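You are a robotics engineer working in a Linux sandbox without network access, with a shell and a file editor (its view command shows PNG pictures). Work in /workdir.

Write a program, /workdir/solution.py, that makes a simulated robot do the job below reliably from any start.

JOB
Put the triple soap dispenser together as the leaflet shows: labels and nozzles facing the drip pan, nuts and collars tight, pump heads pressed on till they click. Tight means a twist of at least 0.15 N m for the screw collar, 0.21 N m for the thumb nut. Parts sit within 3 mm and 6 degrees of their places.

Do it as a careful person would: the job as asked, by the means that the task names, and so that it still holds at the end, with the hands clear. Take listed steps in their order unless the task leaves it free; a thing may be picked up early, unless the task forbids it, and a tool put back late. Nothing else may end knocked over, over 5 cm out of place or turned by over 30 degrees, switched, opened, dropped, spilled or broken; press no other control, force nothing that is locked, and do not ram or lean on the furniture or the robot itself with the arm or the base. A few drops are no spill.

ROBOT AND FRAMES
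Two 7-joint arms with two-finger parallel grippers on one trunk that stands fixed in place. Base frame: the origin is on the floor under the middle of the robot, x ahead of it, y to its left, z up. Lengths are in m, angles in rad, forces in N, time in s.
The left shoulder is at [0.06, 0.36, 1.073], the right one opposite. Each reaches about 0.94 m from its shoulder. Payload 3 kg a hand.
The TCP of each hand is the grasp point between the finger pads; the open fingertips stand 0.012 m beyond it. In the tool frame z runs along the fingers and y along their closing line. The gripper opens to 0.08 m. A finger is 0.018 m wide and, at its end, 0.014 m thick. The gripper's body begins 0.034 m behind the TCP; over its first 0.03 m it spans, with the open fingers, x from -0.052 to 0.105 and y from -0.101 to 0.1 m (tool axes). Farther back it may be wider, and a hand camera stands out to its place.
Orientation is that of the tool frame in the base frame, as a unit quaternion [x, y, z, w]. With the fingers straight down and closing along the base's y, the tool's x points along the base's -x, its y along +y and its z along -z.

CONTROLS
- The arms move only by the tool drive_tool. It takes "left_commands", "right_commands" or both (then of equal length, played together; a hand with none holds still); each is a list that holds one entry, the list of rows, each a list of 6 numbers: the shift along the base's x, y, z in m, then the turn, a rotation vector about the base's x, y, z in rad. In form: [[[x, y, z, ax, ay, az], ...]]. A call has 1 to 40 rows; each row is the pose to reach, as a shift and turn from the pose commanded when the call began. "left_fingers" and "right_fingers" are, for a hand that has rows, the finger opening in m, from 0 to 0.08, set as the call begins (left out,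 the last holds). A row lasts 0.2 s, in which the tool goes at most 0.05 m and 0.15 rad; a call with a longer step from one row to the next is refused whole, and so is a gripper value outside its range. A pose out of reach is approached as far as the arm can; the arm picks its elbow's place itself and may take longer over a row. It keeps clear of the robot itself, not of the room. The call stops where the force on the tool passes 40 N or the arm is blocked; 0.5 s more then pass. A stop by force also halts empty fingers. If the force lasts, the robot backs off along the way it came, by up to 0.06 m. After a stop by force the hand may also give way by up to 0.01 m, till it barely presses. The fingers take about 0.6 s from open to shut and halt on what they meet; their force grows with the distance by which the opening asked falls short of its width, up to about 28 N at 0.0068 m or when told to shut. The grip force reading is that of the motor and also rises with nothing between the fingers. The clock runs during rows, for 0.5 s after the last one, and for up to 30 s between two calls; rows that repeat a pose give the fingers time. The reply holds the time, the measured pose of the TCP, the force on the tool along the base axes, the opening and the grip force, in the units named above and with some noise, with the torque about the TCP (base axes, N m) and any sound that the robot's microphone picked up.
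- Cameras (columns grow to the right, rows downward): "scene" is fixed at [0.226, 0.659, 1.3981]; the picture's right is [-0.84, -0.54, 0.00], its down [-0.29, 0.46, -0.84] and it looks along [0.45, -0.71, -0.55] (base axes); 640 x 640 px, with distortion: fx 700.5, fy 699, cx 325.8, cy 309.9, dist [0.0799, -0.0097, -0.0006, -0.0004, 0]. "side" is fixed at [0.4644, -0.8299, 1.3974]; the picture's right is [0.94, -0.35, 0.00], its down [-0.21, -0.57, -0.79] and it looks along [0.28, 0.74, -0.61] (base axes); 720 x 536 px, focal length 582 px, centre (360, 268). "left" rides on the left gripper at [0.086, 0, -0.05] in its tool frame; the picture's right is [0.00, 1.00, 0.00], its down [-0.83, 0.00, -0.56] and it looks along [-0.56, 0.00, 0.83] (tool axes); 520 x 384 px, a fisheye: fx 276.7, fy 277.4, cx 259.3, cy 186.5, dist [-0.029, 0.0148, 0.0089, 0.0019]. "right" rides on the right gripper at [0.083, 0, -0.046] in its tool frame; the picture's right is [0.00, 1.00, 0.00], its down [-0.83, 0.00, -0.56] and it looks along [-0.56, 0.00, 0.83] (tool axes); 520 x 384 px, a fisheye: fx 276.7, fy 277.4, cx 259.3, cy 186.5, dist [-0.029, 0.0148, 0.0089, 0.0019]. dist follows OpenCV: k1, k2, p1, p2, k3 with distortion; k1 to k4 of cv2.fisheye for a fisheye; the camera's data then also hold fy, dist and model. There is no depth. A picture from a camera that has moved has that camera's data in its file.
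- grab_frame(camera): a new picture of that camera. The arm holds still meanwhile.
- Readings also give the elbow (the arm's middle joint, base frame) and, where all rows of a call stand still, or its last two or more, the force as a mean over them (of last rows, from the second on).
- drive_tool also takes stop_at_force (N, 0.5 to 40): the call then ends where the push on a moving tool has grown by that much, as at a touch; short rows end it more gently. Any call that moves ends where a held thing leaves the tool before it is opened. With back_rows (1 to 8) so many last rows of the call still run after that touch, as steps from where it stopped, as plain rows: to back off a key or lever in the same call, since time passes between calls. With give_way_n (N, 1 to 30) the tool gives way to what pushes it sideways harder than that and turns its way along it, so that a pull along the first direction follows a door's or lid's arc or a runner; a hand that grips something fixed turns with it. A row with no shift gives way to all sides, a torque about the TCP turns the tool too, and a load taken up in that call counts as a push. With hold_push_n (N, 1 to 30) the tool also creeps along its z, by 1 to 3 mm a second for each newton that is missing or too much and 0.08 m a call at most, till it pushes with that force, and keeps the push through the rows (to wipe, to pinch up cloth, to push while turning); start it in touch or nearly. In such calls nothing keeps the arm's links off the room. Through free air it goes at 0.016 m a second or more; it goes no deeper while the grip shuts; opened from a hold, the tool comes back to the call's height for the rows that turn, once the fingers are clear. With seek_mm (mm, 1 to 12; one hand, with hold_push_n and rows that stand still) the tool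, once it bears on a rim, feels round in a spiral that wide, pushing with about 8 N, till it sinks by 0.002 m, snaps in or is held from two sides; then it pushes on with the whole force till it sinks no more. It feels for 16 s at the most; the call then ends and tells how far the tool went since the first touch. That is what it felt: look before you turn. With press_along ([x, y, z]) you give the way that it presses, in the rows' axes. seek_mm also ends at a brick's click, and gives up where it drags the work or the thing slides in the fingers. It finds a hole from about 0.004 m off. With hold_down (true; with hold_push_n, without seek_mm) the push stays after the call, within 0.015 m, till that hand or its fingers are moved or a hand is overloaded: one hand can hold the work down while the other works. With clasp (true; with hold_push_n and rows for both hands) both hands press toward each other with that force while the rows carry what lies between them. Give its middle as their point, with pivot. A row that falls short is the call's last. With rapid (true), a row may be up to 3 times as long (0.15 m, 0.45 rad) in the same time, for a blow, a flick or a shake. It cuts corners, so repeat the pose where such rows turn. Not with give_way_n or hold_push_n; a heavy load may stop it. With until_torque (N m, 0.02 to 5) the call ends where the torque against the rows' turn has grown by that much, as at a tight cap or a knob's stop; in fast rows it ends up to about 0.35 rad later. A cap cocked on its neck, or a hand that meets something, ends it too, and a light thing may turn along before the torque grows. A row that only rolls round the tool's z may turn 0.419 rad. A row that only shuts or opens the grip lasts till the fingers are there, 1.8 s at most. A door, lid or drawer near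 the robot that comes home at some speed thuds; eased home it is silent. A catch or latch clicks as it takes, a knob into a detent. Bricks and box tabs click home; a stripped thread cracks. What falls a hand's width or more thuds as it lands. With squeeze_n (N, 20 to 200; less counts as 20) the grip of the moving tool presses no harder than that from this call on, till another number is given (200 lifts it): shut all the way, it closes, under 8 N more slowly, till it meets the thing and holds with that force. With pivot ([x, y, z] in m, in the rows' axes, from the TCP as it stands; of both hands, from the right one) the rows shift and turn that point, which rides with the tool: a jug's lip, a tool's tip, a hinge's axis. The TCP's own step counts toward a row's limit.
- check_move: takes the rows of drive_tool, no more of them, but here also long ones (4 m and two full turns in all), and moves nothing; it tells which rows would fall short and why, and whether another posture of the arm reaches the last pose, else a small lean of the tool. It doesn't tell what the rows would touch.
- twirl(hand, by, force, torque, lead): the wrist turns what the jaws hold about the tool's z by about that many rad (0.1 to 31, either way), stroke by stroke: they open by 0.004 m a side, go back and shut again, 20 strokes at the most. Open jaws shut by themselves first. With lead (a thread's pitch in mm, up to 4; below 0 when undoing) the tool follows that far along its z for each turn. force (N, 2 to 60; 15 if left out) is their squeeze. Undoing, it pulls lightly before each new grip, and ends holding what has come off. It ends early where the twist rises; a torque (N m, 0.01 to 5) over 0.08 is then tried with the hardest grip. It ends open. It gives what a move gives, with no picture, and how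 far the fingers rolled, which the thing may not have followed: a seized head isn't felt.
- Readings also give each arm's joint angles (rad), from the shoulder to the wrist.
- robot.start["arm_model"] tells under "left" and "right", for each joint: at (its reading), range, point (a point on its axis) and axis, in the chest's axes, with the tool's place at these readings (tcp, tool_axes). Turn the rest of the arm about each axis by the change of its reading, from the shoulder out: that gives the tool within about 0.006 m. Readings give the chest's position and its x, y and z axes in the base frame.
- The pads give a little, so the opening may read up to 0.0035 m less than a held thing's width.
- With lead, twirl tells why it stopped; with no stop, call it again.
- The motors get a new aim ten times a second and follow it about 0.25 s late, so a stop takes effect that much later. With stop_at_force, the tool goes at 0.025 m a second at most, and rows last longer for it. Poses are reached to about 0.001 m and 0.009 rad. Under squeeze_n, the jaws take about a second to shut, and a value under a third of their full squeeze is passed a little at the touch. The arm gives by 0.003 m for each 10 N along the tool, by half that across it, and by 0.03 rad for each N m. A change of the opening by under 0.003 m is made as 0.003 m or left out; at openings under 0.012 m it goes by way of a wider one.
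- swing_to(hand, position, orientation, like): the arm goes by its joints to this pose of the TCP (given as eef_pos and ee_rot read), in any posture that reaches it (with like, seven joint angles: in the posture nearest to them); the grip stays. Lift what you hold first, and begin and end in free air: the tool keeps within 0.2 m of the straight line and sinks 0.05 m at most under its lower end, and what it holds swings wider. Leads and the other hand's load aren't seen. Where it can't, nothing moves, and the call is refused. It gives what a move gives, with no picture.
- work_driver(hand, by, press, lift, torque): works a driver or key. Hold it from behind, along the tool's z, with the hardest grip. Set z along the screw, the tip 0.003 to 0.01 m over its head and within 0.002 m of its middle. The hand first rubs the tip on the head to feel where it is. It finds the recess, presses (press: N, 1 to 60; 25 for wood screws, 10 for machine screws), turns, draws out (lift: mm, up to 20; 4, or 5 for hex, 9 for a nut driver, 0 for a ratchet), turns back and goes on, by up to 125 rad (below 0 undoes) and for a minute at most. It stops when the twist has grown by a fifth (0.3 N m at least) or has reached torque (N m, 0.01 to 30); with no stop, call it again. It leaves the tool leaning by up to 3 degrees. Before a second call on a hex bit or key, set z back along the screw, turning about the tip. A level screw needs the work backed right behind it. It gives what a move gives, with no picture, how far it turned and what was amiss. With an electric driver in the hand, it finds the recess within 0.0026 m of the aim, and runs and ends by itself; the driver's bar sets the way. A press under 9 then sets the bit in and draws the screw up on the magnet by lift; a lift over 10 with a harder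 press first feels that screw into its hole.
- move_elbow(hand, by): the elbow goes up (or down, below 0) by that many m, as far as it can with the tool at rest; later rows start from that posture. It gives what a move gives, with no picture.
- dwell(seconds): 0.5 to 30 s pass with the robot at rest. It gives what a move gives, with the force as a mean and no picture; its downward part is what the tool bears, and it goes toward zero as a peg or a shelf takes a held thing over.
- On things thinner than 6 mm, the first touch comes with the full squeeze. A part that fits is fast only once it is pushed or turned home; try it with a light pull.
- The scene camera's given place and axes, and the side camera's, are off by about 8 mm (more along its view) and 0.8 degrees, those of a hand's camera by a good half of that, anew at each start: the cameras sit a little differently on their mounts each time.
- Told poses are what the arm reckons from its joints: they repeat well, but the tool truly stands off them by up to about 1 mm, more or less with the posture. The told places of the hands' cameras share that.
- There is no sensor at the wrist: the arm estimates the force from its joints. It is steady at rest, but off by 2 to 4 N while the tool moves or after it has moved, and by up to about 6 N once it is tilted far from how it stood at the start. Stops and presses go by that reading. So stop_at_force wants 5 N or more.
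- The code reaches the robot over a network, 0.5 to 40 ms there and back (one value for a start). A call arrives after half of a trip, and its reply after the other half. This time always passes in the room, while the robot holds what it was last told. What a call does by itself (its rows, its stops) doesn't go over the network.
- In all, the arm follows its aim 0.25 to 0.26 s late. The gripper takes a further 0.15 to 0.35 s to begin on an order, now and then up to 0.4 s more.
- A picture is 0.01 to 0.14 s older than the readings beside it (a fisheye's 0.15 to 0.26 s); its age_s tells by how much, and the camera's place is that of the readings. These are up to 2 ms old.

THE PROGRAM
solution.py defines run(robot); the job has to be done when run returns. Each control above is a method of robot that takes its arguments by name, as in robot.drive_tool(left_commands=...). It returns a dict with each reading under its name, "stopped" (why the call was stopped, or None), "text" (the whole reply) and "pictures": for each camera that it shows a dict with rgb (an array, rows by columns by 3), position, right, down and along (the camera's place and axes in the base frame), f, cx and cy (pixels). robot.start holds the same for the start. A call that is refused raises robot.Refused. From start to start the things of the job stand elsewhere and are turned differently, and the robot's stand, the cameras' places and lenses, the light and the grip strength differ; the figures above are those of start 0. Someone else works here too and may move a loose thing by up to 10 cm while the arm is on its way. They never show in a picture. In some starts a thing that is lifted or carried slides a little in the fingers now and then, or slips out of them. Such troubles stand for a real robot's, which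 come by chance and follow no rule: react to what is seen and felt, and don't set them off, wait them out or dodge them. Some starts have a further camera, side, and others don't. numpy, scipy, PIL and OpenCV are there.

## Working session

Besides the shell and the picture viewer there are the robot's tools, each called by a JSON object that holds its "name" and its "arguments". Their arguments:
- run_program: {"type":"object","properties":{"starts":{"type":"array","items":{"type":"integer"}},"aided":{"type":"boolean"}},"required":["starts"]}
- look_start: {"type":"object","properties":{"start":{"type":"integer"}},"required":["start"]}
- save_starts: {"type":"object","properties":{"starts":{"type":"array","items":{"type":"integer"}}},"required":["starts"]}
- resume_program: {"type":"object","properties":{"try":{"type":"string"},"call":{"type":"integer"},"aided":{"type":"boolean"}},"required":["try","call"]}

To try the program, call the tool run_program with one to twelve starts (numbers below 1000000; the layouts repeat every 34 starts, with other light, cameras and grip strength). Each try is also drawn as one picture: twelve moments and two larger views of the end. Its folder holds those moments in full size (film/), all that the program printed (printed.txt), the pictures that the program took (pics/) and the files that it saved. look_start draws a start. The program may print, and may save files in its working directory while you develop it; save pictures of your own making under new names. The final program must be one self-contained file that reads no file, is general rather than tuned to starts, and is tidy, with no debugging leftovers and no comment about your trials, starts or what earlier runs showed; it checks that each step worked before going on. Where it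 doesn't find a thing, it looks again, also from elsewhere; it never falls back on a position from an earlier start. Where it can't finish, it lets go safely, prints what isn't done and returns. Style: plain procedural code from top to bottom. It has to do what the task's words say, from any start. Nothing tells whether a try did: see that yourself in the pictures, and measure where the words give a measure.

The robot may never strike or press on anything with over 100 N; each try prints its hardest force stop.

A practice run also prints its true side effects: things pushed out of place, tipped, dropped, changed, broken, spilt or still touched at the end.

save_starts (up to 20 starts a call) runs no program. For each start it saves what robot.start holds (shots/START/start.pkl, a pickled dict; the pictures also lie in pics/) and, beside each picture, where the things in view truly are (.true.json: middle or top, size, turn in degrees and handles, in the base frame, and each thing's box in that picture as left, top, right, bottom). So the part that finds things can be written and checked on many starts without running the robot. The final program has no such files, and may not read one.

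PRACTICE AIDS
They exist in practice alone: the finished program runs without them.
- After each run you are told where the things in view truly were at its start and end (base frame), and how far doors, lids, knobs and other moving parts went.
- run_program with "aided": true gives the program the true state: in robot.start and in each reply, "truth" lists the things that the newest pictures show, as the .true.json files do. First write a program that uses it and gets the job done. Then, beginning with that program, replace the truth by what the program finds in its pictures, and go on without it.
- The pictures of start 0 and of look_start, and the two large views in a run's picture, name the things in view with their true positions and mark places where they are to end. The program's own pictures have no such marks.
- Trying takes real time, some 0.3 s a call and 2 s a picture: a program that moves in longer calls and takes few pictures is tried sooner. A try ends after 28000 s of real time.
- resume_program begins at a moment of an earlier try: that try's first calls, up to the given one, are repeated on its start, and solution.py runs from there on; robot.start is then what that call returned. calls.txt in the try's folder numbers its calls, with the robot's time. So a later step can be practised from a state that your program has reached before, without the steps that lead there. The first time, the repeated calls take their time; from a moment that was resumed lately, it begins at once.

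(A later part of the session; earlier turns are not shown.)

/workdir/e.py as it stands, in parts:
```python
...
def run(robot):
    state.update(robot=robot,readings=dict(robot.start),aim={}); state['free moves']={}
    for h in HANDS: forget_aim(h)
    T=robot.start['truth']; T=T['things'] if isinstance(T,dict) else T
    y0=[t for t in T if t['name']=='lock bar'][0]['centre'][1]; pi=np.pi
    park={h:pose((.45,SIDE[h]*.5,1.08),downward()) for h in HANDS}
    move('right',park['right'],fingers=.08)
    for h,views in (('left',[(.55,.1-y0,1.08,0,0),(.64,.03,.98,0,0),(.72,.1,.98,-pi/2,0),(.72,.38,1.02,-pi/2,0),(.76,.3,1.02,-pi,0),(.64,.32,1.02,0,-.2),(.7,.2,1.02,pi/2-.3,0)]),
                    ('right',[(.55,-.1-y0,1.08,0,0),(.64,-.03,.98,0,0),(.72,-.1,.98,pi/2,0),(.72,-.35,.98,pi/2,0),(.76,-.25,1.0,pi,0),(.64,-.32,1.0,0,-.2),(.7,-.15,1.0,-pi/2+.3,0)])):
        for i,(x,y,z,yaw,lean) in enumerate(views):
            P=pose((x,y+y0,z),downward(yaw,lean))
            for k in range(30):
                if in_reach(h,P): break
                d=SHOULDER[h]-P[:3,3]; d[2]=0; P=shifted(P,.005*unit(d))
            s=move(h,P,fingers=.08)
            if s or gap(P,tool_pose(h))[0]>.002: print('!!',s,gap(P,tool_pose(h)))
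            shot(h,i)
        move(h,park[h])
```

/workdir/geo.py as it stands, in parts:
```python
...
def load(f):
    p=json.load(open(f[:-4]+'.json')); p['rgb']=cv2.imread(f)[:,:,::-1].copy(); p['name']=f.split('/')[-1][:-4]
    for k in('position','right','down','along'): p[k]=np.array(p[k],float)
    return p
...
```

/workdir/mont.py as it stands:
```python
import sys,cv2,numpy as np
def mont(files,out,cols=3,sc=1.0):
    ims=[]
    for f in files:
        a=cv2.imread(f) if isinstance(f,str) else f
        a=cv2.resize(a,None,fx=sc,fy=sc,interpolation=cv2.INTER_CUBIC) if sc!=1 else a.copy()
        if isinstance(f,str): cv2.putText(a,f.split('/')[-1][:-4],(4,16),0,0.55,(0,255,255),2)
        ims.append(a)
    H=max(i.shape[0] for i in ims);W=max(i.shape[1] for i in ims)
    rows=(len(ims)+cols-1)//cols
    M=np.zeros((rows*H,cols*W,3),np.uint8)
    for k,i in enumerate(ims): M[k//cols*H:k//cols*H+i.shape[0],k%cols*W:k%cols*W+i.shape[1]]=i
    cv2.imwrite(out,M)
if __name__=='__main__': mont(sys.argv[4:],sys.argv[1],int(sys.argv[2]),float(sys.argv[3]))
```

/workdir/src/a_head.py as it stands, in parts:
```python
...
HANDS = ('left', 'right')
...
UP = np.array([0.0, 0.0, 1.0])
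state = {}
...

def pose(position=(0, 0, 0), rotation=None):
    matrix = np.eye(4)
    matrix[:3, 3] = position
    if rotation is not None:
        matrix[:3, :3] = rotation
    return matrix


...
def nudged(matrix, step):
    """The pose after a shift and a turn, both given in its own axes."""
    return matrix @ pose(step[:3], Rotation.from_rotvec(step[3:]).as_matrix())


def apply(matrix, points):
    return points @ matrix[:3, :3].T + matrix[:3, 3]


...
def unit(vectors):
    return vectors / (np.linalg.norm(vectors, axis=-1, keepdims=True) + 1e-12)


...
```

View /workdir/v/a.png

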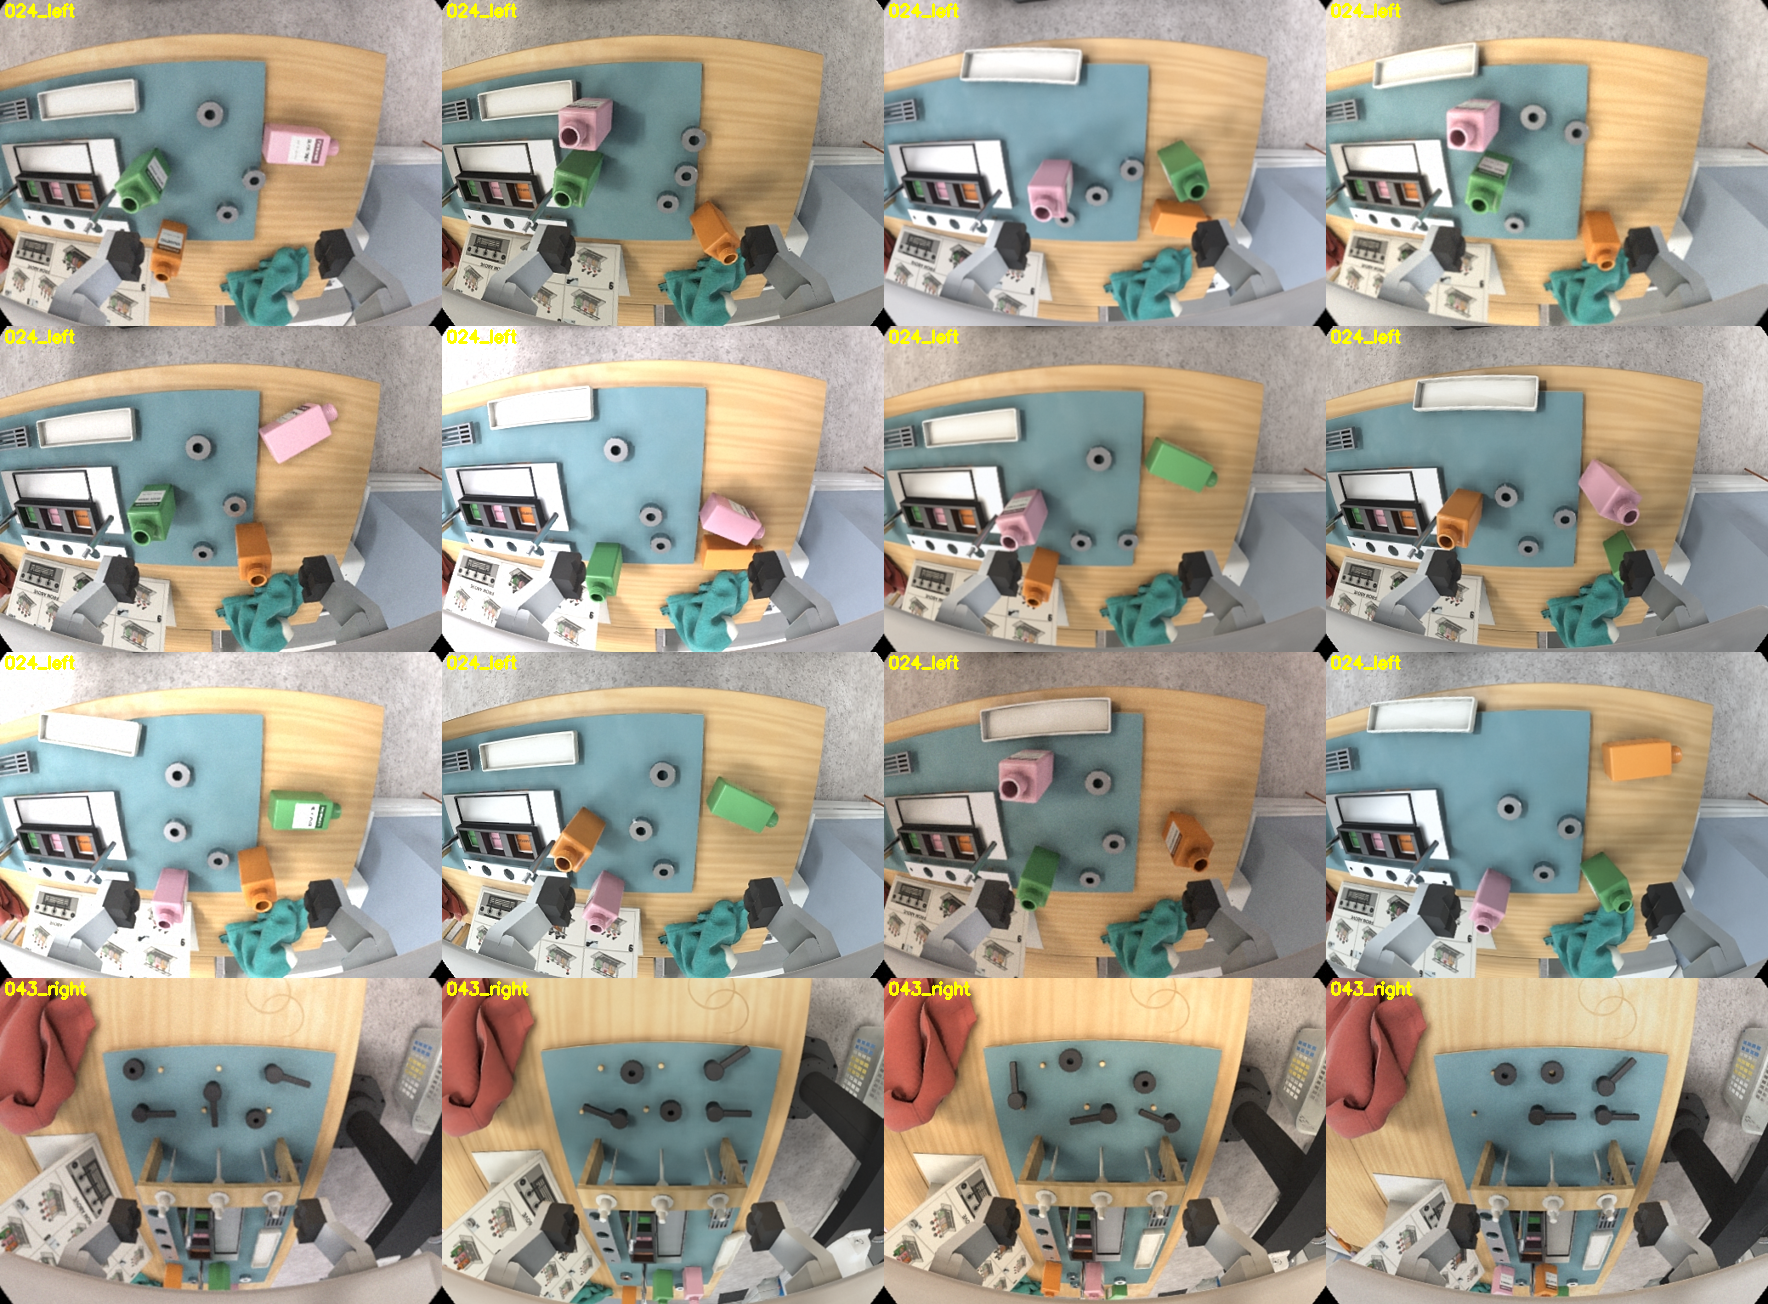

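```bash
cd /workdir && cat > src/c_shapes.py <<'EOF'

# ---------------------------------------------------------------- shapes
# A solid is [centre x, y, z, half size x, y, z, round]; round ones are cylinders along z.
# 'solids' hide and collide, 'outline' holds the solids whose edges show well in a picture,
# 'rings' (x, y, z, radius) are the rims of holes.

def box(x, y, z):
    ranges = np.array([r if np.ndim(r) else (-r, r) for r in (x, y, z)], float)
    return [*ranges.mean(1), *(np.ptp(ranges, axis=1) / 2), 0]


def cylinder(radius, z, x=0.0, y=0.0):
    return [x, y, np.mean(z), radius, radius, np.ptp(z) / 2, 1]


def shape(outline, plain=(), rings=()):
    return dict(outline=np.array(outline).reshape(-1, 7), solids=np.array([*outline, *plain]), rings=list(rings))


MAT_THICKNESS = 0.009
POCKETS = {'shampoo': 0.07, 'conditioner': 0.0, 'body wash': -0.07}
POSTS = (-0.13, 0.13)
RACK_HOLES = [(x, -0.223, 0.104) for x in (-0.111, -0.045, 0.021)]
PEGS = [(x, -0.29) for x in (-0.115, -0.025, 0.065)] + [(x, -0.35) for x in (-0.045, 0.045)]
MAT = box((-0.205, 0.112), 0.378, (-MAT_THICKNESS, 0))
TABLE = box((-0.245, 0.4), 0.62, (-0.04, -MAT_THICKNESS))

# The station's frame lies on the mat under the middle pocket, with x away from the drip pan.
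SHAPES = {
    'station': shape(
        [box((-0.095, 0.036), 0.15, (0.006, 0.012)), box(0.031, 0.105, (0.012, 0.034)), MAT,
         box((-0.148, 0.058), (-0.239, -0.207), (0.096, 0.104)),
         *[cylinder(0.006, (0.012, 0.104), y=y) for y in POSTS],
         *[cylinder(0.0035, (0.104, 0.125), y=y) for y in POSTS]],
        [TABLE, box((-0.148, -0.138), (-0.239, -0.207), (0, 0.096)), box((0.048, 0.058), (-0.239, -0.207), (0, 0.096)),
         *[box((-0.185, -0.135), (y - 0.0035, y + 0.0035), (0, 0.01)) for y in (-0.169, -0.059)],
         *[box((0.058, 0.108), (y - 0.0035, y + 0.0035), (0, 0.012)) for y in (-0.1, 0.1)],
         *[cylinder(0.0035, (0, 0.008), x, y) for x, y in PEGS]]),
    'pan': shape([box(0.0245, 0.095, (0, 0.018))]),
    'grate': shape([box(0.02, 0.0905, (0.007, 0.011))], [box(0.0026, 0.012, (0.011, 0.028))]),
    'flask': shape([box(0.024, 0.024, (0, 0.093)), cylinder(0.0128, (0.093, 0.116))], rings=[(0, 0, 0.116, 0.0093)]),
    'bar': shape([box(0.022, 0.145, (0, 0.006))],
                 rings=[(0, y, z, r) for z in (0, 0.006)
                        for y, r in [(y, 0.0141) for y in POCKETS.values()] + [(y, 0.0041) for y in POSTS]]),
    'nut': shape([cylinder(0.0137, (0.005, 0.017))], [cylinder(0.008, (0, 0.005))], [(0, 0, 0.017, 0.0041)]),
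    'pump': shape([cylinder(0.004, (0.018, 0.03)), cylinder(0.007, (0.002, 0.018)), cylinder(0.0127, (0, 0.002)),
                   cylinder(0.0075, (-0.028, 0)), cylinder(0.0023, (-0.1, -0.036))]),
    'collar': shape([cylinder(0.0175, (0, 0.017))], rings=[(0, 0, 0.017, 0.0075)]),
    'head': shape([cylinder(0.01, (0, 0.016)), cylinder(0.0117, (0.016, 0.02)), box((-0.052, -0.011), 0.004, (0.013, 0.019))],
                  [cylinder(0.0025, (0.009, 0.013), x=-0.047)]),
}


def finger_solids(width):
    return np.array([box(x, sorted((side * (width / 2 + inner), side * (width / 2 + outer))), z)
                     for side in (1, -1) for x, inner, outer, z in
                     ((0.009, 0, 0.0145, (-0.008, 0.012)), (0.01, 0.002, 0.021, (-0.02, -0.008)),
                      (0.011, 0.006, 0.028, (-0.034, -0.02)))])


HAND_SOLIDS = np.array([box(0.021, 0.101, (-0.06, -0.034)), box(0.032, 0.101, (-0.112, -0.06)),
                        box((-0.053, -0.02), 0.015, (-0.087, -0.042)), box((0.02, 0.112), 0.014, (-0.085, -0.045)),
                        cylinder(0.046, (-0.25, -0.112))])


def distance_to(solids, points):
    """Distance of each point from the nearest solid, below zero inside."""
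    offset = abs(points[:, None] - solids[:, :3])
    is_round = solids[:, 6] > 0
    offset[:, is_round, 0] = np.hypot(offset[:, is_round, 0], offset[:, is_round, 1])
    offset[:, is_round, 1] = 0
    beyond = offset - solids[:, 3:6]
    return (np.linalg.norm(np.maximum(beyond, 0), axis=2) + np.minimum(beyond.max(2), 0)).min(1)


def hidden_by(solids, points, eye):
    """Tells for each point whether a solid lies between it and the eye."""
    start = points[:, None] - solids[:, :3]
    ray = (eye - points)[:, None] + 1e-9
    half = solids[:, 3:6] - 0.0004
    a, b = (-half - start) / ray, (half - start) / ray
    near, far = np.minimum(a, b).max(2), np.maximum(a, b).min(2)
    flat = np.sum(ray[..., :2] ** 2, axis=2)
    middle = -np.sum(start[..., :2] * ray[..., :2], axis=2) / flat
    chord = middle ** 2 - (np.sum(start[..., :2] ** 2, axis=2) - half[:, 0] ** 2) / flat
    reach = np.where(solids[:, 6] > 0, np.sign(chord) * np.sqrt(abs(chord)), np.inf)
    return (np.maximum(np.maximum(near, middle - reach), 0) < np.minimum(np.minimum(far, middle + reach), 1)).any(1)


def line_samples(a, b, spacing):
    length = np.linalg.norm(b - a)
    count = int(np.clip(length / spacing, 1, 24))
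    return np.c_[a + (b - a) * (np.arange(count)[:, None] + 0.5) / count, np.tile((b - a) / length, (count, 1))]


def ring_samples(x, y, z, radius, spacing):
    angles = np.linspace(0, 2 * np.pi, int(max(8, 2 * np.pi * radius / spacing)), endpoint=False)
    cos, sin = np.cos(angles), np.sin(angles)
    return np.c_[x + radius * cos, y + radius * sin, z + 0 * cos, -sin, cos, 0 * cos]


def edge_samples(kind, eye, spacing):
    """Points and tangents on the edges of a shape as seen from the eye, all in its own frame."""
    samples = [ring_samples(*ring, spacing) for ring in SHAPES[kind]['rings']]
    for solid in SHAPES[kind]['outline']:
        centre, half = solid[:3], solid[3:6]
        if solid[6]:
            samples += [ring_samples(*centre[:2], centre[2] + end * half[2], half[0], spacing) for end in (1, -1)]
            toward = eye[:2] - centre[:2]
            for side in (1, -1):
                angle = np.arctan2(toward[1], toward[0]) + side * np.arccos(min(1, half[0] / np.linalg.norm(toward)))
                rim = centre + half[0] * np.array([np.cos(angle), np.sin(angle), 0])
                samples.append(line_samples(rim - half * UP, rim + half * UP, spacing))
        else:
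            for axis, first, second in itertools.product(range(3), (1, -1), (1, -1)):
                samples.append(line_samples(centre + half * np.roll((-0.92, first, second), axis),
                                            centre + half * np.roll((0.92, first, second), axis), spacing))
    return np.vstack(samples)

EOF
cat > src/d_camera.py <<'EOF'

# ---------------------------------------------------------------- cameras

def make_view(hand, picture, tool, width):
    u, _, v = np.linalg.svd(np.column_stack([picture['right'], picture['down'], picture['along']]))
    return dict(hand=hand, tool=tool, width=width, told=pose(picture['position'], u @ v), rgb=np.asarray(picture['rgb']),
                focal=np.array([picture['f'], picture['fy']]), centre=np.array([picture['cx'], picture['cy']]),
                lens=np.r_[picture['dist'][::-1], 1.0],
                smooth=cv2.GaussianBlur(np.sqrt(np.asarray(picture['rgb'], np.float32) + 10), (0, 0), 0.7))


def camera_pose(view, mount=None):
    return nudged(view['told'], state['mount'][view['hand']] if mount is None else mount)


def project(view, points, mount=None):
    camera = camera_pose(view, mount)
    local = (points - camera[:3, 3]) @ camera[:3, :3]
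    radius = np.hypot(local[..., 0], local[..., 1]) + 1e-12
    angle = np.arctan2(radius, local[..., 2])
    return view['centre'] + view['focal'] * local[..., :2] * (angle * np.polyval(view['lens'], angle ** 2) / radius)[..., None]


def sight_lines(view, pixels, mount=None):
    flat = (pixels - view['centre']) / view['focal']
    angle = radius = np.linalg.norm(flat, axis=1) + 1e-12
    for _ in range(8):
        angle = radius / np.polyval(view['lens'], angle ** 2)
    return np.c_[flat * (np.sin(angle) / radius)[:, None], np.cos(angle)] @ camera_pose(view, mount)[:3, :3].T


def sample(image, pixels, how=cv2.INTER_LINEAR):
    """The image's values at an array of pixels with two leading axes."""
    pixels = pixels.astype(np.float32)
    return cv2.remap(image, pixels[..., 0], pixels[..., 1], how)


def in_frame(view, pixels):
    height, width = view['rgb'].shape[:2]
    u, v = pixels[..., 0], pixels[..., 1]
    return (u > 6) & (u < width - 7) & (v > 6) & (v < 0.88 * height) & (np.hypot(u - width / 2, v - height / 2) < 0.57 * width)


def visible(view, points, things):
    """Tells for each point whether it is in the picture and not behind the fingers or one of the things."""
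    eye = camera_pose(view)[:3, 3]
    seen = in_frame(view, project(view, points))
    fingers = finger_solids(view['width']) + [0, 0, 0, 0.002, 0.0015, 0.002, 0]
    for solids, place in [(fingers, view['tool'])] + [(SHAPES[t['kind']]['solids'], t['pose']) for t in things]:
        inverse = np.linalg.inv(place)
        seen[seen] = ~hidden_by(solids, apply(inverse, points[seen]), apply(inverse, eye))
    return seen


def calibrate_by_features(views):
    """How the camera sits on its mount, from features that several of its pictures share."""
    sift = cv2.SIFT_create(1200, contrastThreshold=0.02)
    features = []
    for view in views:
        grey = cv2.resize(cv2.cvtColor(view['rgb'], cv2.COLOR_RGB2GRAY), None, fx=2, fy=2, interpolation=cv2.INTER_CUBIC)
        points, descriptors = sift.detectAndCompute(grey, None)
        features.append(((np.array([p.pt for p in points]) + 0.25) / 2 - 0.5, descriptors))
    pairs = []
    for i, j in itertools.combinations(range(len(views)), 2):
        matches = [m for m, other in cv2.BFMatcher().knnMatch(features[i][1], features[j][1], k=2)
                   if m.distance < 0.65 * other.distance]
        a, b = features[i][0][[m.queryIdx for m in matches]], features[j][0][[m.trainIdx for m in matches]]
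        moved = np.linalg.norm(a - b, axis=1) > 3
        if moved.sum() > 3:
            pairs.append((views[i], views[j], a[moved], b[moved]))

    def misfit(mount):
        errors = [mount / MOUNT_SPREAD]
        for one, other, a, b in pairs:
            baseline = camera_pose(other, mount)[:3, 3] - camera_pose(one, mount)[:3, 3]
            first, second = sight_lines(one, a, mount), sight_lines(other, b, mount)
            normals = np.cross(baseline, first), np.cross(baseline, second)
            errors.append(one['focal'][0] * np.sum(first * normals[1], axis=1) / np.linalg.norm(np.hstack(normals), axis=1))
        return np.concatenate(errors)

    mount = np.zeros(6)
    for scale in (3, 1, 0.4):
        mount = least_squares(misfit, mount, loss='cauchy', f_scale=scale, x_scale=0.001).x
    return mount


MOUNT_SPREAD = np.array([0.005, 0.005, 0.008, 0.01, 0.01, 0.01])


# ---------------------------------------------------------------- fitting shapes to edges

def match_edges(view, thing, others, reach):
    """Looks across each visible model edge for the picture's edge.

    Returns the model points, the pixels found, the edges' normals and how many points were tried."""
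    place, eye = thing['pose'], camera_pose(view)[:3, 3]
    spacing = max(0.002, 0.018 * np.linalg.norm(eye - place[:3, 3]))
    samples = edge_samples(thing['kind'], apply(np.linalg.inv(place), eye), spacing)
    samples = samples[visible(view, apply(place, samples[:, :3]), [thing, *others])]
    if not len(samples):
        return np.zeros((0, 3)), np.zeros((0, 2)), np.zeros((0, 2)), 0
    pixels = project(view, apply(place, samples[:, :3]))
    tangent = unit(project(view, apply(place, samples[:, :3] + 1e-4 * samples[:, 3:])) - pixels)
    normal = tangent[:, ::-1] * (-1, 1)
    offsets = np.arange(-reach - 1, reach + 1.01, 0.25)
    across = pixels[:, None] + offsets[:, None] * normal[:, None]
    profile = sum(sample(view['smooth'], across + side * tangent[:, None], cv2.INTER_CUBIC) for side in (-1.2, 0, 1.2)) / 3
    slope = np.linalg.norm(profile[:, 4:] - profile[:, :-4], axis=2)
    before, here, after = slope[:, :-2], slope[:, 1:-1], slope[:, 2:]
    offsets = offsets[3:-3]
    merit = np.sqrt(here) * np.exp(-0.5 * (offsets / reach) ** 2) * ((here >= before) & (here >= after) & (here > 0.3))
    best = np.arange(len(merit)), merit.argmax(1)
    found = merit[best] > 0
    fine = 0.125 * (before[best] - after[best]) / np.minimum(before[best] - 2 * here[best] + after[best], -1e-6)
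    targets = pixels + (offsets[best[1]] + fine)[:, None] * normal
    return samples[found, :3], targets[found], normal[found], len(samples)


def fit(thing, views, others, spread, reaches=(3, 2, 1.5), frame=None, with_mount=False):
    """Moves a thing so that its edges lie on those in the pictures. Returns the share of edges that agree.

    The spread tells how far it may be off along and about the axes of the frame (the base's, if none is given)."""
    anchor = thing['pose']
    if frame is None:
        frame = pose(apply(anchor, SHAPES[thing['kind']]['solids'][0, :3]))
    offset = np.linalg.inv(frame) @ anchor
    mount = state['mount'][views[0]['hand']]
    spread = np.r_[spread, MOUNT_SPREAD / 4] if with_mount else np.array(spread)
    step = np.zeros(len(spread))
    for reach in reaches:
        matches = [match_edges(view, thing, others, reach) for view in views]

        def misfit(values):
            place = nudged(frame, values[:6]) @ offset
            return np.concatenate([
                np.sum((project(view, apply(place, points), mount + values[6:] if with_mount else None) - targets) * normals, axis=1)
                for view, (points, targets, normals, _) in zip(views, matches)])

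        errors = misfit(step)
        slopes = np.column_stack([(misfit(step + 1e-5 * e) - errors) / 1e-5 for e in np.eye(len(step))])
        change = np.zeros(len(step))
        for scale in (reach, reach / 2, reach / 3, reach / 3):
            weights = 1 / (1 + ((errors + slopes @ change) / scale) ** 2) * min(1, 60 / max(1, len(errors)))
            change = -np.linalg.solve(slopes.T * weights @ slopes + np.diag(spread ** -2.0),
                                      slopes.T * weights @ errors + step / spread ** 2)
        step += change
        thing['pose'] = nudged(frame, step[:6]) @ offset
        if with_mount:
            state['mount'][views[0]['hand']] = mount + step[6:]
    return np.sum(abs(misfit(step)) < 0.7) / max(25, sum(match[3] for match in matches))

EOF
cat > off.py <<'EOF'
import glob,json,os,pickle,time,sys
src=''.join(open(f).read() for f in sorted(glob.glob('/workdir/src/[a-y]_*.py')))
exec(compile(src,'src','exec'))
np.set_printoptions(suppress=True,linewidth=200,precision=4)
CAM={'left':np.array([.086,0,-.05]),'right':np.array([.083,0,-.046])}
RC=np.array([[0,1,0],[-.829,0,-.559],[-.559,0,.829]]).T
def loadview(f,width=.08):
    p=json.load(open(f[:-4]+'.json')); p['rgb']=cv2.imread(f)[:,:,::-1].copy(); h=f[:-4].split('_')[-1]
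    v=make_view(h,p,None,width); R=v['told'][:3,:3]@RC.T; v['tool']=pose(v['told'][:3,3]-R@CAM[h],R); v['name']=f
    return v
def survey(s):
    return {h:[loadview(f) for f in sorted(glob.glob(f'runs/014_start{s}/pics/*{h}.png'))[1:]] for h in HANDS}
STARTS=[0,2,3,4,11,14,16,19,24,25,28,32]
def truth(s):
    T={}
    for f in glob.glob(f'shots/{s%34}/pics/*.true.json'):
        for t in json.load(open(f))['things']: T[(t['name'],tuple(t['centre']))]=t
    return list(T.values())
def y0of(s): return [t for t in truth(s) if t['name']=='lock bar'][0]['centre'][1]
def draw(view,things,others=(),sc=3,crop=None,found=False):
    a=cv2.resize(view['rgb'][:,:,::-1],None,fx=sc,fy=sc,interpolation=cv2.INTER_CUBIC); allp=[]
    for t in things:
        eye=camera_pose(view)[:3,3]; sp=max(.001,.008*np.linalg.norm(eye-t['pose'][:3,3]))
        S=edge_samples(t['kind'],apply(np.linalg.inv(t['pose']),eye),sp); P=apply(t['pose'],S[:,:3]); P=P[visible(view,P,[*things,*others])]
        uv=(project(view,P)+.5)*sc-.5; allp.append(uv)
        for q in uv: cv2.circle(a,(int(round(q[0])),int(round(q[1]))),1 if sc>2 else 0,(0,0,255),-1)
    if crop:
        c=allp[0].mean(0) if len(allp[0]) else (0,0); a=cv2.getRectSubPix(a,(crop,crop),(float(round(c[0])),float(round(c[1]))))
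    return a
state['mount']={h:np.zeros(6) for h in HANDS}
from mont import mont
EOF
cat > t1.py <<'EOF'
from off import *
out={}
for s in STARTS:
    V=survey(s); y0=y0of(s)
    for h in HANDS:
        t=time.time(); m=calibrate_by_features(V[h]); state['mount'][h]=m
        st=dict(kind='station',pose=pose((.765,y0,.749)))
        q=fit(st,V[h],[],[.003,.003,.003,.003,.003,.005],(3,2,1.5),frame=st['pose']); a=(st['pose'][:3,3]-[.765,y0,.749])*1e3
        q2=fit(st,V[h],[],[.003,.003,.003,.003,.003,.005],(3,2,1.5,1.5),frame=st['pose'],with_mount=True); b=(st['pose'][:3,3]-[.765,y0,.749])*1e3
        print(s,h[0],(m*1e3).round(1),((state['mount'][h]-m)*1e3).round(1),a.round(1),b.round(1),(Rotation.from_matrix(st['pose'][:3,:3]).as_rotvec()*1e3).round(1),round(q,2),round(q2,2),round(time.time()-t,1))
        out[s,h]=(m,state['mount'][h],st['pose'])
pickle.dump(out,open('v/cal.pkl','wb'))
EOF
python3 t1.py
```

```text
0 l [-4.  -0.9  4.2 -2.8  1.7 -3.6] [-0.1 -0.2 -0.4  0.4 -0.4  0.1] [ 0.9  0.6 -1.8] [ 0.8  0.4 -2.1] [ 1.4 -0.8  1.2] 0.61 0.64 1.8
0 r [  1.1  -0.5 -14.8  -5.1  10.7  -4.4] [-0.1 -0.2 -0.6  0.6 -0.2  0.3] [-0.8  0.4 -1.7] [-1.   0.2 -2.2] [ 0.3 -0.5  1.1] 0.46 0.52 1.9
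2 l [ -1.8  -1.7  -1.3 -11.4  -0.7  -2.9] [-0.1 -0.1 -0.2  0.2 -0.2 -0.1] [-0.4 -0.3 -1.9] [-0.5 -0.5 -2.1] [ 1.1 -0.7  0.3] 0.62 0.63 2.1
2 r [-0.5  3.3 -6.6 -4.6 -3.5 -1.6] [ 0.1 -0.  -0.2  0.4  0.1  0. ] [-0.   0.3  0.1] [-0.1  0.4 -0.1] [ 0.4 -0.6  1.2] 0.53 0.52 2.0
3 l [ 1.5  0.6  3.6  2.7  3.1 -7.9] [-0.1 -0.  -0.2  0.2 -0.3  0.2] [ 0.6  0.1 -2.8] [ 0.6 -0.  -3.1] [ 2.2 -1.2  0.7] 0.66 0.67 2.0
3 r [-4.6 -0.8 -8.9  1.4 -4.   0.4] [ 0.  -0.1 -0.4  0.5  0.1 -0.1] [-0.3  1.4 -0.8] [-0.4  2.  -1.3] [ 1.1 -0.8  1.9] 0.54 0.56 2.0
4 l [-2.5 -0.8 12.8 -3.3  3.7  1.8] [ 0.  -0.1 -0.4  0.2 -0.  -0.1] [ 0.2  0.2 -3.3] [ 0.2  0.2 -3.7] [ 0.9 -0.9 -0.2] 0.6 0.63 1.9
4 r [ 1.4  1.5 12.3  6.   0.7 -2.9] [-0.  -0.1 -0.3  0.5 -0.1  0.2] [ 0.6  0.2 -0.8] [ 0.6  0.1 -1.1] [ 1.5 -0.6  1.5] 0.52 0.55 1.9
11 l [ 2.8  0.8 -0.1  0.2  1.2  1.4] [-0.  -0.1 -0.3  0.4 -0.1  0.3] [ 0.  -0.1 -1.1] [-0.1 -0.3 -1.3] [ 0.9 -1.1 -0.5] 0.65 0.65 1.8
11 r [-2.8  1.2 -5.6  2.6 -6.1  4.2] [ 0.1 -0.2 -0.5  0.4  0.4  0.1] [-0.1  0.5 -0.4] [-0.1  0.8 -0.7] [ 0.2 -0.9  0.9] 0.48 0.49 1.7
14 l [-3.2  1.9 -2.7  5.2  0.2  3.6] [-0.1 -0.1 -0.3  0.2 -0.2  0.2] [ 0.2 -0.3 -2. ] [ 0.1 -0.5 -2.3] [ 1.1 -1.1  0.8] 0.58 0.6 1.8
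14 r [-6.5 -0.2  6.1  3.   2.4  4.5] [ 0.1 -0.1 -0.2  0.3  0.3 -0.2] [0.2 0.1 0.8] [0.2 0.2 0.7] [ 0.4 -0.9  0.2] 0.48 0.47 1.8
16 l [ 1.3 -0.3 -7.4 -7.5 -2.8 -3. ] [ 0.1 -0.2 -0.3  0.4 -0.2  0.3] [0.4 0.4 1.3] [0.3 0.4 1.2] [ 1.7 -1.  -0.5] 0.55 0.57 1.9
16 r [ 0.2  0.   2.9 -3.6  5.5  2.8] [-0.  -0.  -0.3  0.5 -0.  -0.1] [ 0.6  0.4 -2.6] [ 0.7  0.6 -3.2] [ 0.7 -1.3  1.3] 0.5 0.51 1.9
19 l [ 0.3 -2.3 -3.8 -2.2  8.6  1.9] [ 0.  -0.2 -0.3  0.2  0.2  0.2] [ 1.1  0.  -1.3] [ 1.1 -0.  -1.6] [ 1.2 -0.9 -1.3] 0.63 0.66 2.0
19 r [-1.3  2.3  1.6 -0.3  2.3  4.5] [ 0.  -0.  -0.3  0.4  0.1  0.1] [ 1.   0.  -2.4] [ 1.   0.  -2.9] [ 0.2 -1.   1.2] 0.51 0.52 1.9
24 l [ 2.4 -2.8 -4.4  2.2  3.  -0.4] [-0.1 -0.1 -0.5  0.1 -0.4 -0. ] [-0.4  0.5 -4.2] [-0.6  0.3 -4.8] [ 1.9 -0.7  0.4] 0.58 0.63 1.8
24 r [ 0.9  1.4 -1.9 -5.3  8.1 -4.5] [ 0.   0.  -0.3  0.4 -0.  -0. ] [ 0.1  0.9 -1.9] [ 0.1  1.1 -2.4] [ 1.  -0.7 -0.1] 0.51 0.52 2.0
25 l [ 2.5 -0.4 -4.3  5.6 10.5 -0. ] [-0.1 -0.2 -0.3  0.2 -0.2  0.2] [ 1.2  0.7 -2.9] [ 1.1  0.7 -3.3] [ 1.4 -1.   0.6] 0.63 0.65 2.0
25 r [-1.6 -3.4 -1.4  2.5  1.8  5.6] [-0.  -0.  -0.2  0.3  0.1 -0.3] [ 1.2 -0.2 -2.1] [ 1.4 -0.1 -2.5] [ 0.9 -1.   0. ] 0.54 0.55 1.9
28 l [ 0.5 -1.5  0.2 -5.1 -3.1  0.3] [-0.1 -0.2 -0.3  0.1 -0.4  0.5] [ 0.7  0.3 -1.6] [ 0.6  0.1 -1.9] [ 1.7 -1.   1.4] 0.56 0.59 2.0
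28 r [ 0.7 -4.   1.7 -6.   1.7  4.4] [-0.1 -0.1 -0.5  0.3  0.  -0.4] [ 0.5  1.4 -1.8] [ 0.4  2.  -2.5] [ 1.2 -1.1  1.7] 0.49 0.51 2.0
32 l [ 3.4 -1.1  3.2 -3.7  5.3  5.4] [-0.1 -0.1 -0.2  0.1 -0.2  0.2] [-0.2 -0.1 -2.4] [-0.3 -0.2 -2.8] [ 1.1 -0.9  0.5] 0.62 0.64 2.0
32 r [-0.7  4.4 -2.6  2.8 -9.2  2.3] [ 0.  -0.  -0.3  0.5  0.4 -0.3] [ 0.4 -0.6 -2.4] [ 0.4 -0.5 -2.9] [-0.  -0.9 -0.8] 0.51 0.51 1.9
```

```bash
cd /workdir && cat > t2.py <<'EOF'
from off import *
C=pickle.load(open('v/cal.pkl','rb')); ims=[]
for s,h,i in((25,'left',1),(25,'left',2),(25,'right',2),(25,'right',3)):
    V=survey(s); state['mount'][h]=C[s,h][1]
    st=dict(kind='station',pose=C[s,h][2])
    ims.append(draw(V[h][i],[st],sc=2))
mont(ims,'v/a.png',2)
EOF
python3 t2.py
```

```text
(no output)
```

View /workdir/v/a.png

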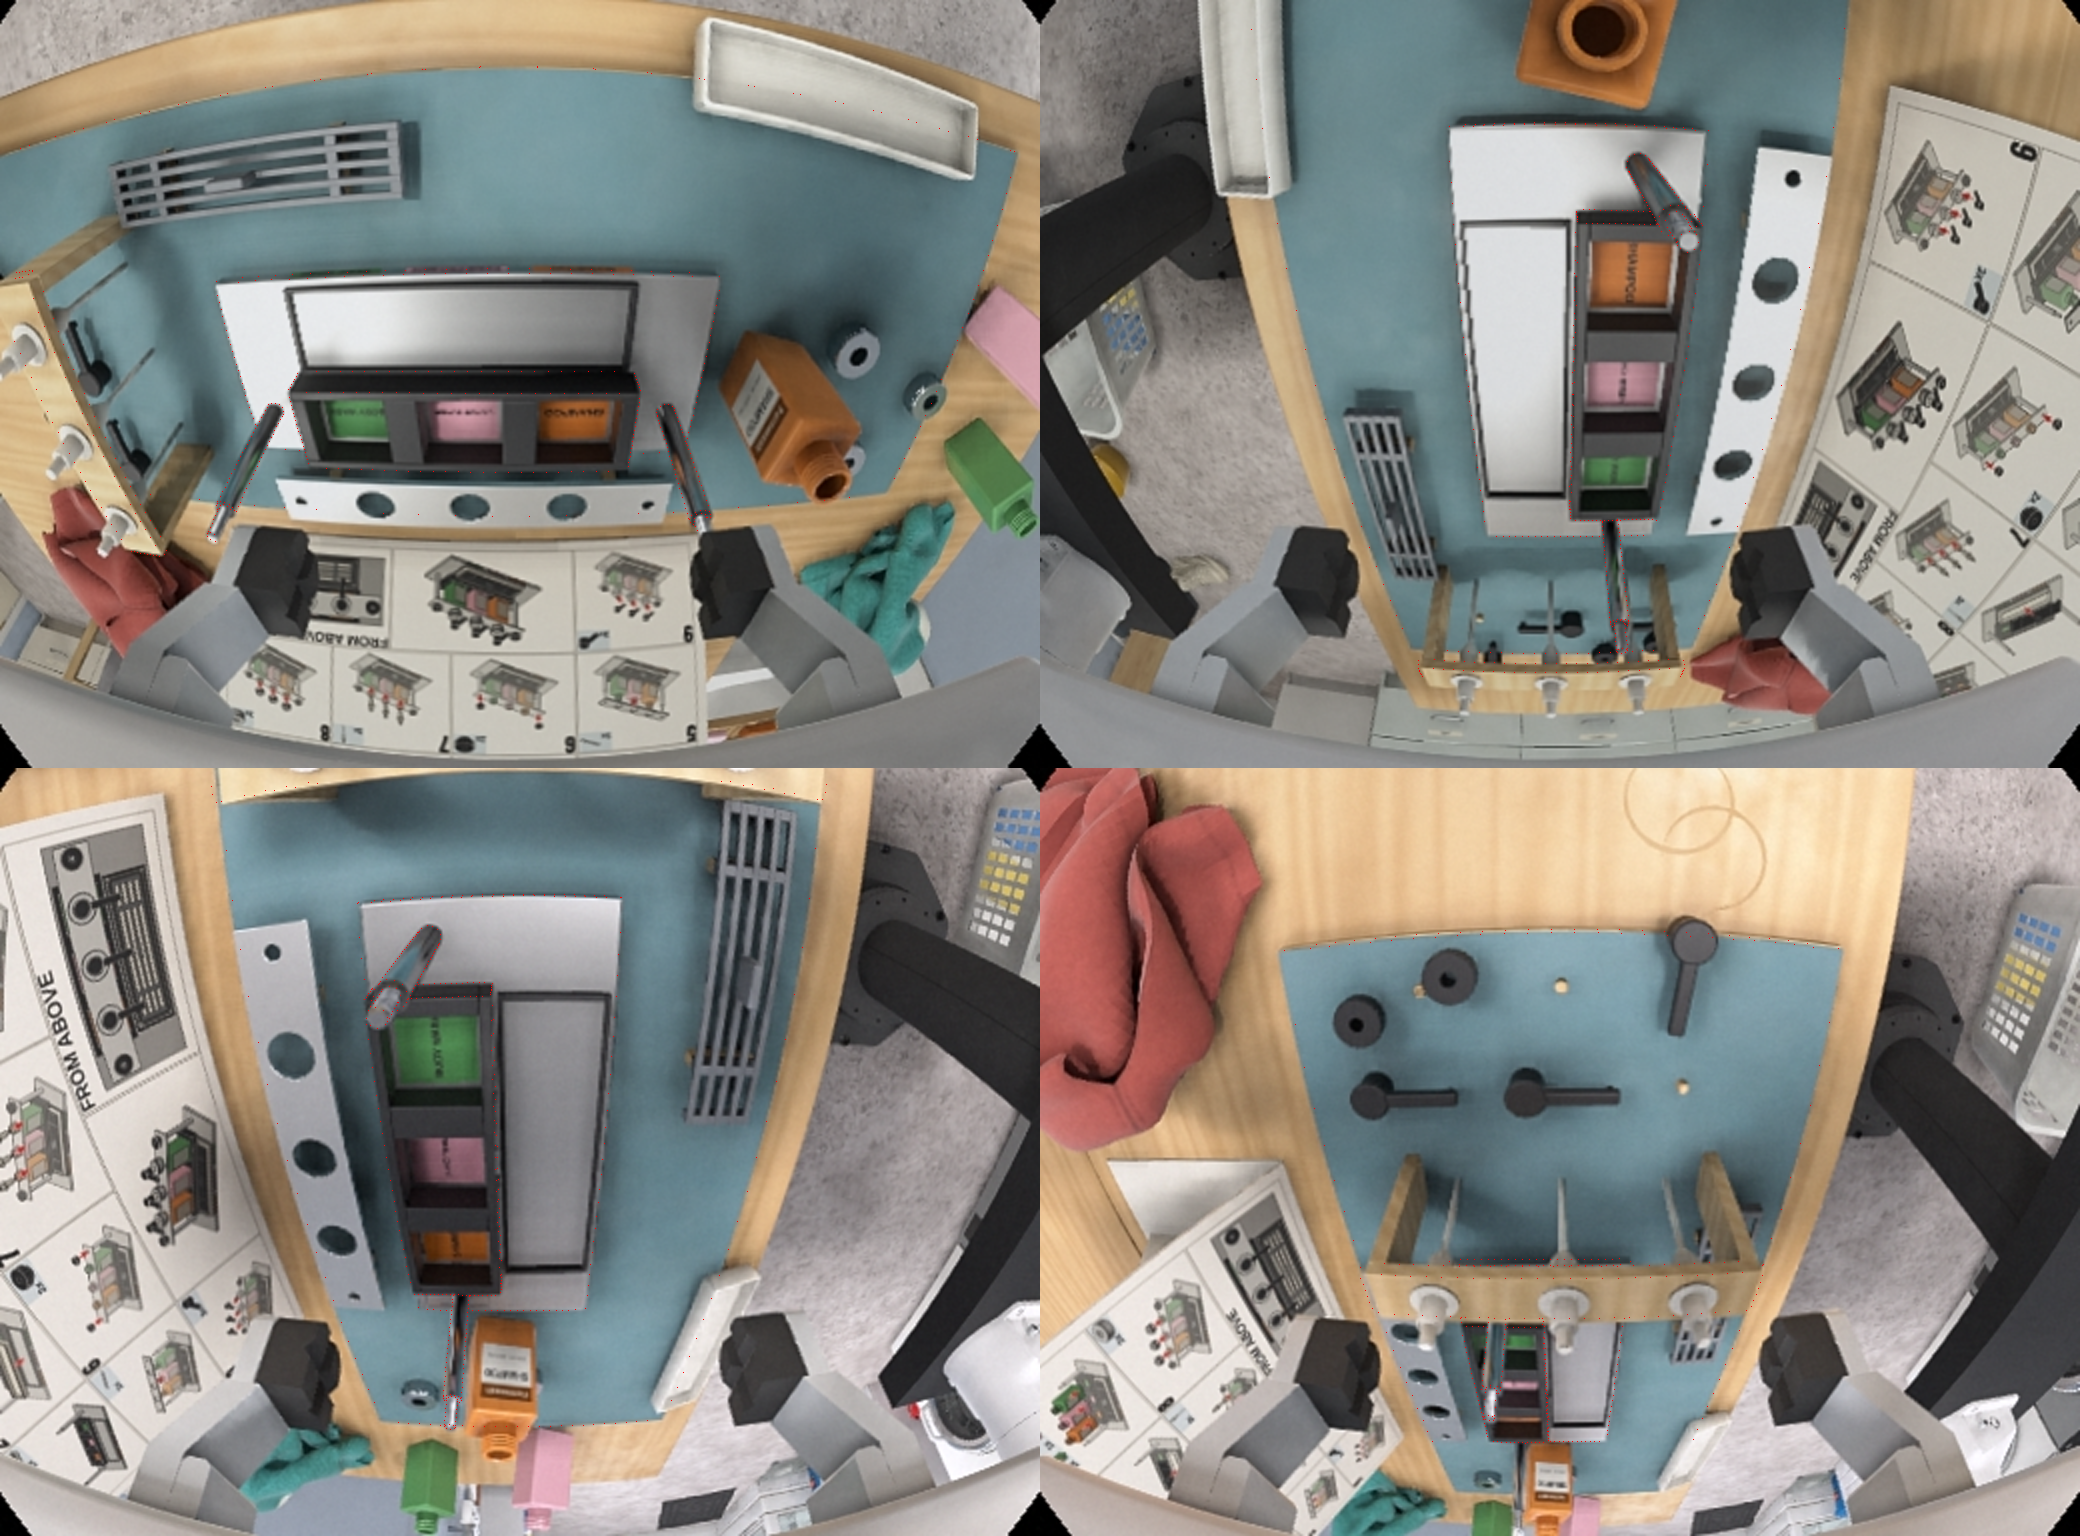

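```bash
cd /workdir && cat > tune.py <<'EOF'
from off import *
def tune(kind,data,reach=1.5,show=True):
    """data: list of (thing,views,others,mounts)"""
    O=SHAPES[kind]['outline']; RG=np.array(SHAPES[kind]['rings']).reshape(-1,4); n=6*len(O)+2*len(RG)
    JJ=[];EE=[]
    for thing,views,others,mounts in data:
        state['mount'].update(mounts)
        for v in views:
            P,T,N,_=match_edges(v,thing,others,reach)
            if not len(P): continue
            f=lambda P:np.sum((project(v,apply(thing['pose'],P))-T)*N,1)
            e=f(P); G=np.stack([(f(P+1e-5*a)-e)/1e-5 for a in np.eye(3)],1)
            D=np.stack([abs(distance_to(O[i:i+1],P)) for i in range(len(O))]+[np.hypot(np.hypot(P[:,0]-r[0],P[:,1]-r[1])-r[3],P[:,2]-r[2]) for r in RG],1)
            own=D.argmin(1); J=np.zeros((len(P),n))
            for i in range(len(O)):
                k=own==i; u=(P[k]-O[i,:3])/O[i,3:6]; g=G[k]
                if O[i,6]: J[k,6*i:6*i+6]=np.c_[g[:,0],g[:,1],(g[:,:2]*u[:,:2]).sum(1),0*g[:,0],g[:,2]*(u[:,2]<-.99),g[:,2]*(u[:,2]>.99)]
                else: J[k,6*i:6*i+6]=np.stack([g[:,a]*(s*u[:,a]>.99) for a in range(3) for s in(-1,1)],1)
            for i,r in enumerate(RG):
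                k=own==len(O)+i; u=(P[k,:2]-r[:2])/r[3]; J[k,6*len(O)+2*i:6*len(O)+2*i+2]=np.c_[G[k,2],(G[k,:2]*u).sum(1)]
            JJ.append(J);EE.append(e)
    J=np.vstack(JJ);e=np.concatenate(EE);x=np.zeros(n)
    for sc in(1,.7,.5,.4,.4,.4):
        w=1/(1+((e+J@x)/sc)**2)**2; x=-np.linalg.solve(J.T*w@J+np.eye(n)/.0005**2,J.T*w@e)
    for i,o in enumerate(O):
        d=x[6*i:6*i+6]; used=abs(J[:,6*i:6*i+6]).sum(1)>0
        if o[6]: o[0]+=d[0];o[1]+=d[1];o[3:5]+=d[2];o[2]+=(d[4]+d[5])/2;o[5]+=(d[5]-d[4])/2; s=f'cyl r {o[3]:.4f} z {o[2]-o[5]:.4f} {o[2]+o[5]:.4f} at {o[0]:.4f} {o[1]:.4f}'
        else: o[:3]+=(d[::2]+d[1::2])/2;o[3:6]+=(d[1::2]-d[::2])/2; s='box '+' '.join(f'({o[a]-o[a+3]:.4f},{o[a]+o[a+3]:.4f})' for a in range(3))
        SHAPES[kind]['solids'][i]=o
        if show: print('  ',s,'n',used.sum(),'med',np.median(abs(e+J@x)[used]).round(2) if used.any() else '')
    for i,r in enumerate(RG):
        d=x[6*len(O)+2*i:][:2]; r[2:]+=d; SHAPES[kind]['rings'][i]=tuple(r)
        if show: print('   ring',r.round(4))
if __name__=='__main__':
    C=pickle.load(open('v/cal.pkl','rb')); V={s:survey(s) for s in STARTS}; D=[]
    for s in STARTS:
        for h in HANDS:
            m=C[s,h][0].copy(); P=C[s,h][2].copy(); dz=.749-P[2,3]; m[:3]+=RC.T@[0,0,-dz]
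            D.append((dict(kind='station',pose=pose((P[0,3],P[1,3],.749))),V[s][h],[],{h:m}))
    for it in range(4):
        for t,vs,o,m in D:
            state['mount'].update(m); fit(t,vs,o,[.003,.003,1e-5,1e-5,1e-5,.005],(2,1.5),frame=t['pose'],with_mount=True); h=vs[0]['hand']; m[h]=state['mount'][h]
        print(it); tune('station',D,show=it in(0,3))
    out={}
    for (t,vs,o,m),(s,h) in zip(D,itertools.product(STARTS,HANDS)):
        out[s,h]=(C[s,h][0],m[h],t['pose']); print(s,h[0],((t['pose'][:3,3]-[.765,y0of(s),.749])*1e3).round(1),round(t['pose'][1,0]*1e3,1),end=' | ')
    pickle.dump(out,open('v/cal2.pkl','wb'))
EOF
python3 tune.py
```

```text
0
   box (-0.0949,0.0348) (-0.1499,0.1496) (0.0087,0.0116) n 12805 med 0.36
   box (-0.0310,0.0308) (-0.1047,0.1046) (0.0133,0.0341) n 12265 med 0.33
   box (-0.2045,0.1134) (-0.3791,0.3788) (-0.0081,0.0005) n 10771 med 0.28
   box (-0.1476,0.0576) (-0.2403,-0.2061) (0.0965,0.1038) n 5582 med 0.3
   cyl r 0.0060 z 0.0124 0.1048 at -0.0002 -0.1305 n 3720 med 0.39
   cyl r 0.0061 z 0.0123 0.1046 at -0.0002 0.1301 n 3603 med 0.42
   cyl r 0.0035 z 0.1047 0.1252 at -0.0000 -0.1301 n 1825 med 0.61
   cyl r 0.0035 z 0.1038 0.1250 at -0.0001 0.1301 n 1766 med 0.65
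1
2
3
   box (-0.0950,0.0346) (-0.1499,0.1496) (0.0112,0.0114) n 16057 med 0.26
   box (-0.0311,0.0307) (-0.1049,0.1046) (0.0145,0.0339) n 11809 med 0.29
   box (-0.2044,0.1136) (-0.3792,0.3791) (-0.0041,0.0001) n 11108 med 0.23
   box (-0.1463,0.0553) (-0.2414,-0.2052) (0.0972,0.1046) n 7346 med 0.23
   cyl r 0.0060 z 0.0136 0.1050 at -0.0005 -0.1306 n 4108 med 0.36
   cyl r 0.0061 z 0.0135 0.1049 at -0.0004 0.1301 n 3990 med 0.38
   cyl r 0.0034 z 0.1053 0.1261 at -0.0001 -0.1303 n 1834 med 0.54
   cyl r 0.0036 z 0.1038 0.1257 at -0.0008 0.1299 n 1223 med 0.51
0 l [ 0.7  0.4 -0. ] 1.3 | 0 r [-1.   0.3  0. ] 1.7 | 2 l [-0.5 -0.7 -0. ] 0.4 | 2 r [0.1 0.5 0. ] 0.1 | 3 l [ 0.5 -0.2 -0. ] 0.7 | 3 r [-0.5  2.1  0. ] 2.0 | 4 l [ 0.3  0.1 -0. ] -0.2 | 4 r [0.7 0.3 0. ] 0.4 | 11 l [-0.1 -0.3 -0. ] -0.1 | 11 r [-0.2  1.   0. ] 1.0 | 14 l [ 0.1 -0.5 -0. ] 0.6 | 14 r [0.2 0.2 0. ] 0.4 | 16 l [0.2 0.4 0. ] -0.4 | 16 r [0.8 0.6 0. ] 0.8 | 19 l [ 1.1 -0.1 -0. ] -0.5 | 19 r [ 1.1 -0.   0. ] 1.0 | 24 l [-0.7  0.2 -0. ] -0.4 | 24 r [0.2 1.1 0. ] -0.2 | 25 l [ 1.3  0.6 -0. ] 0.9 | 25 r [ 1.3 -0.2  0. ] 0.3 | 28 l [ 0.5  0.1 -0. ] 0.7 | 28 r [0.5 2.1 0. ] 1.7 | 32 l [-0.3 -0.3 -0. ] 0.0 | 32 r [ 0.4 -0.4  0. ] -0.7 | 
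```

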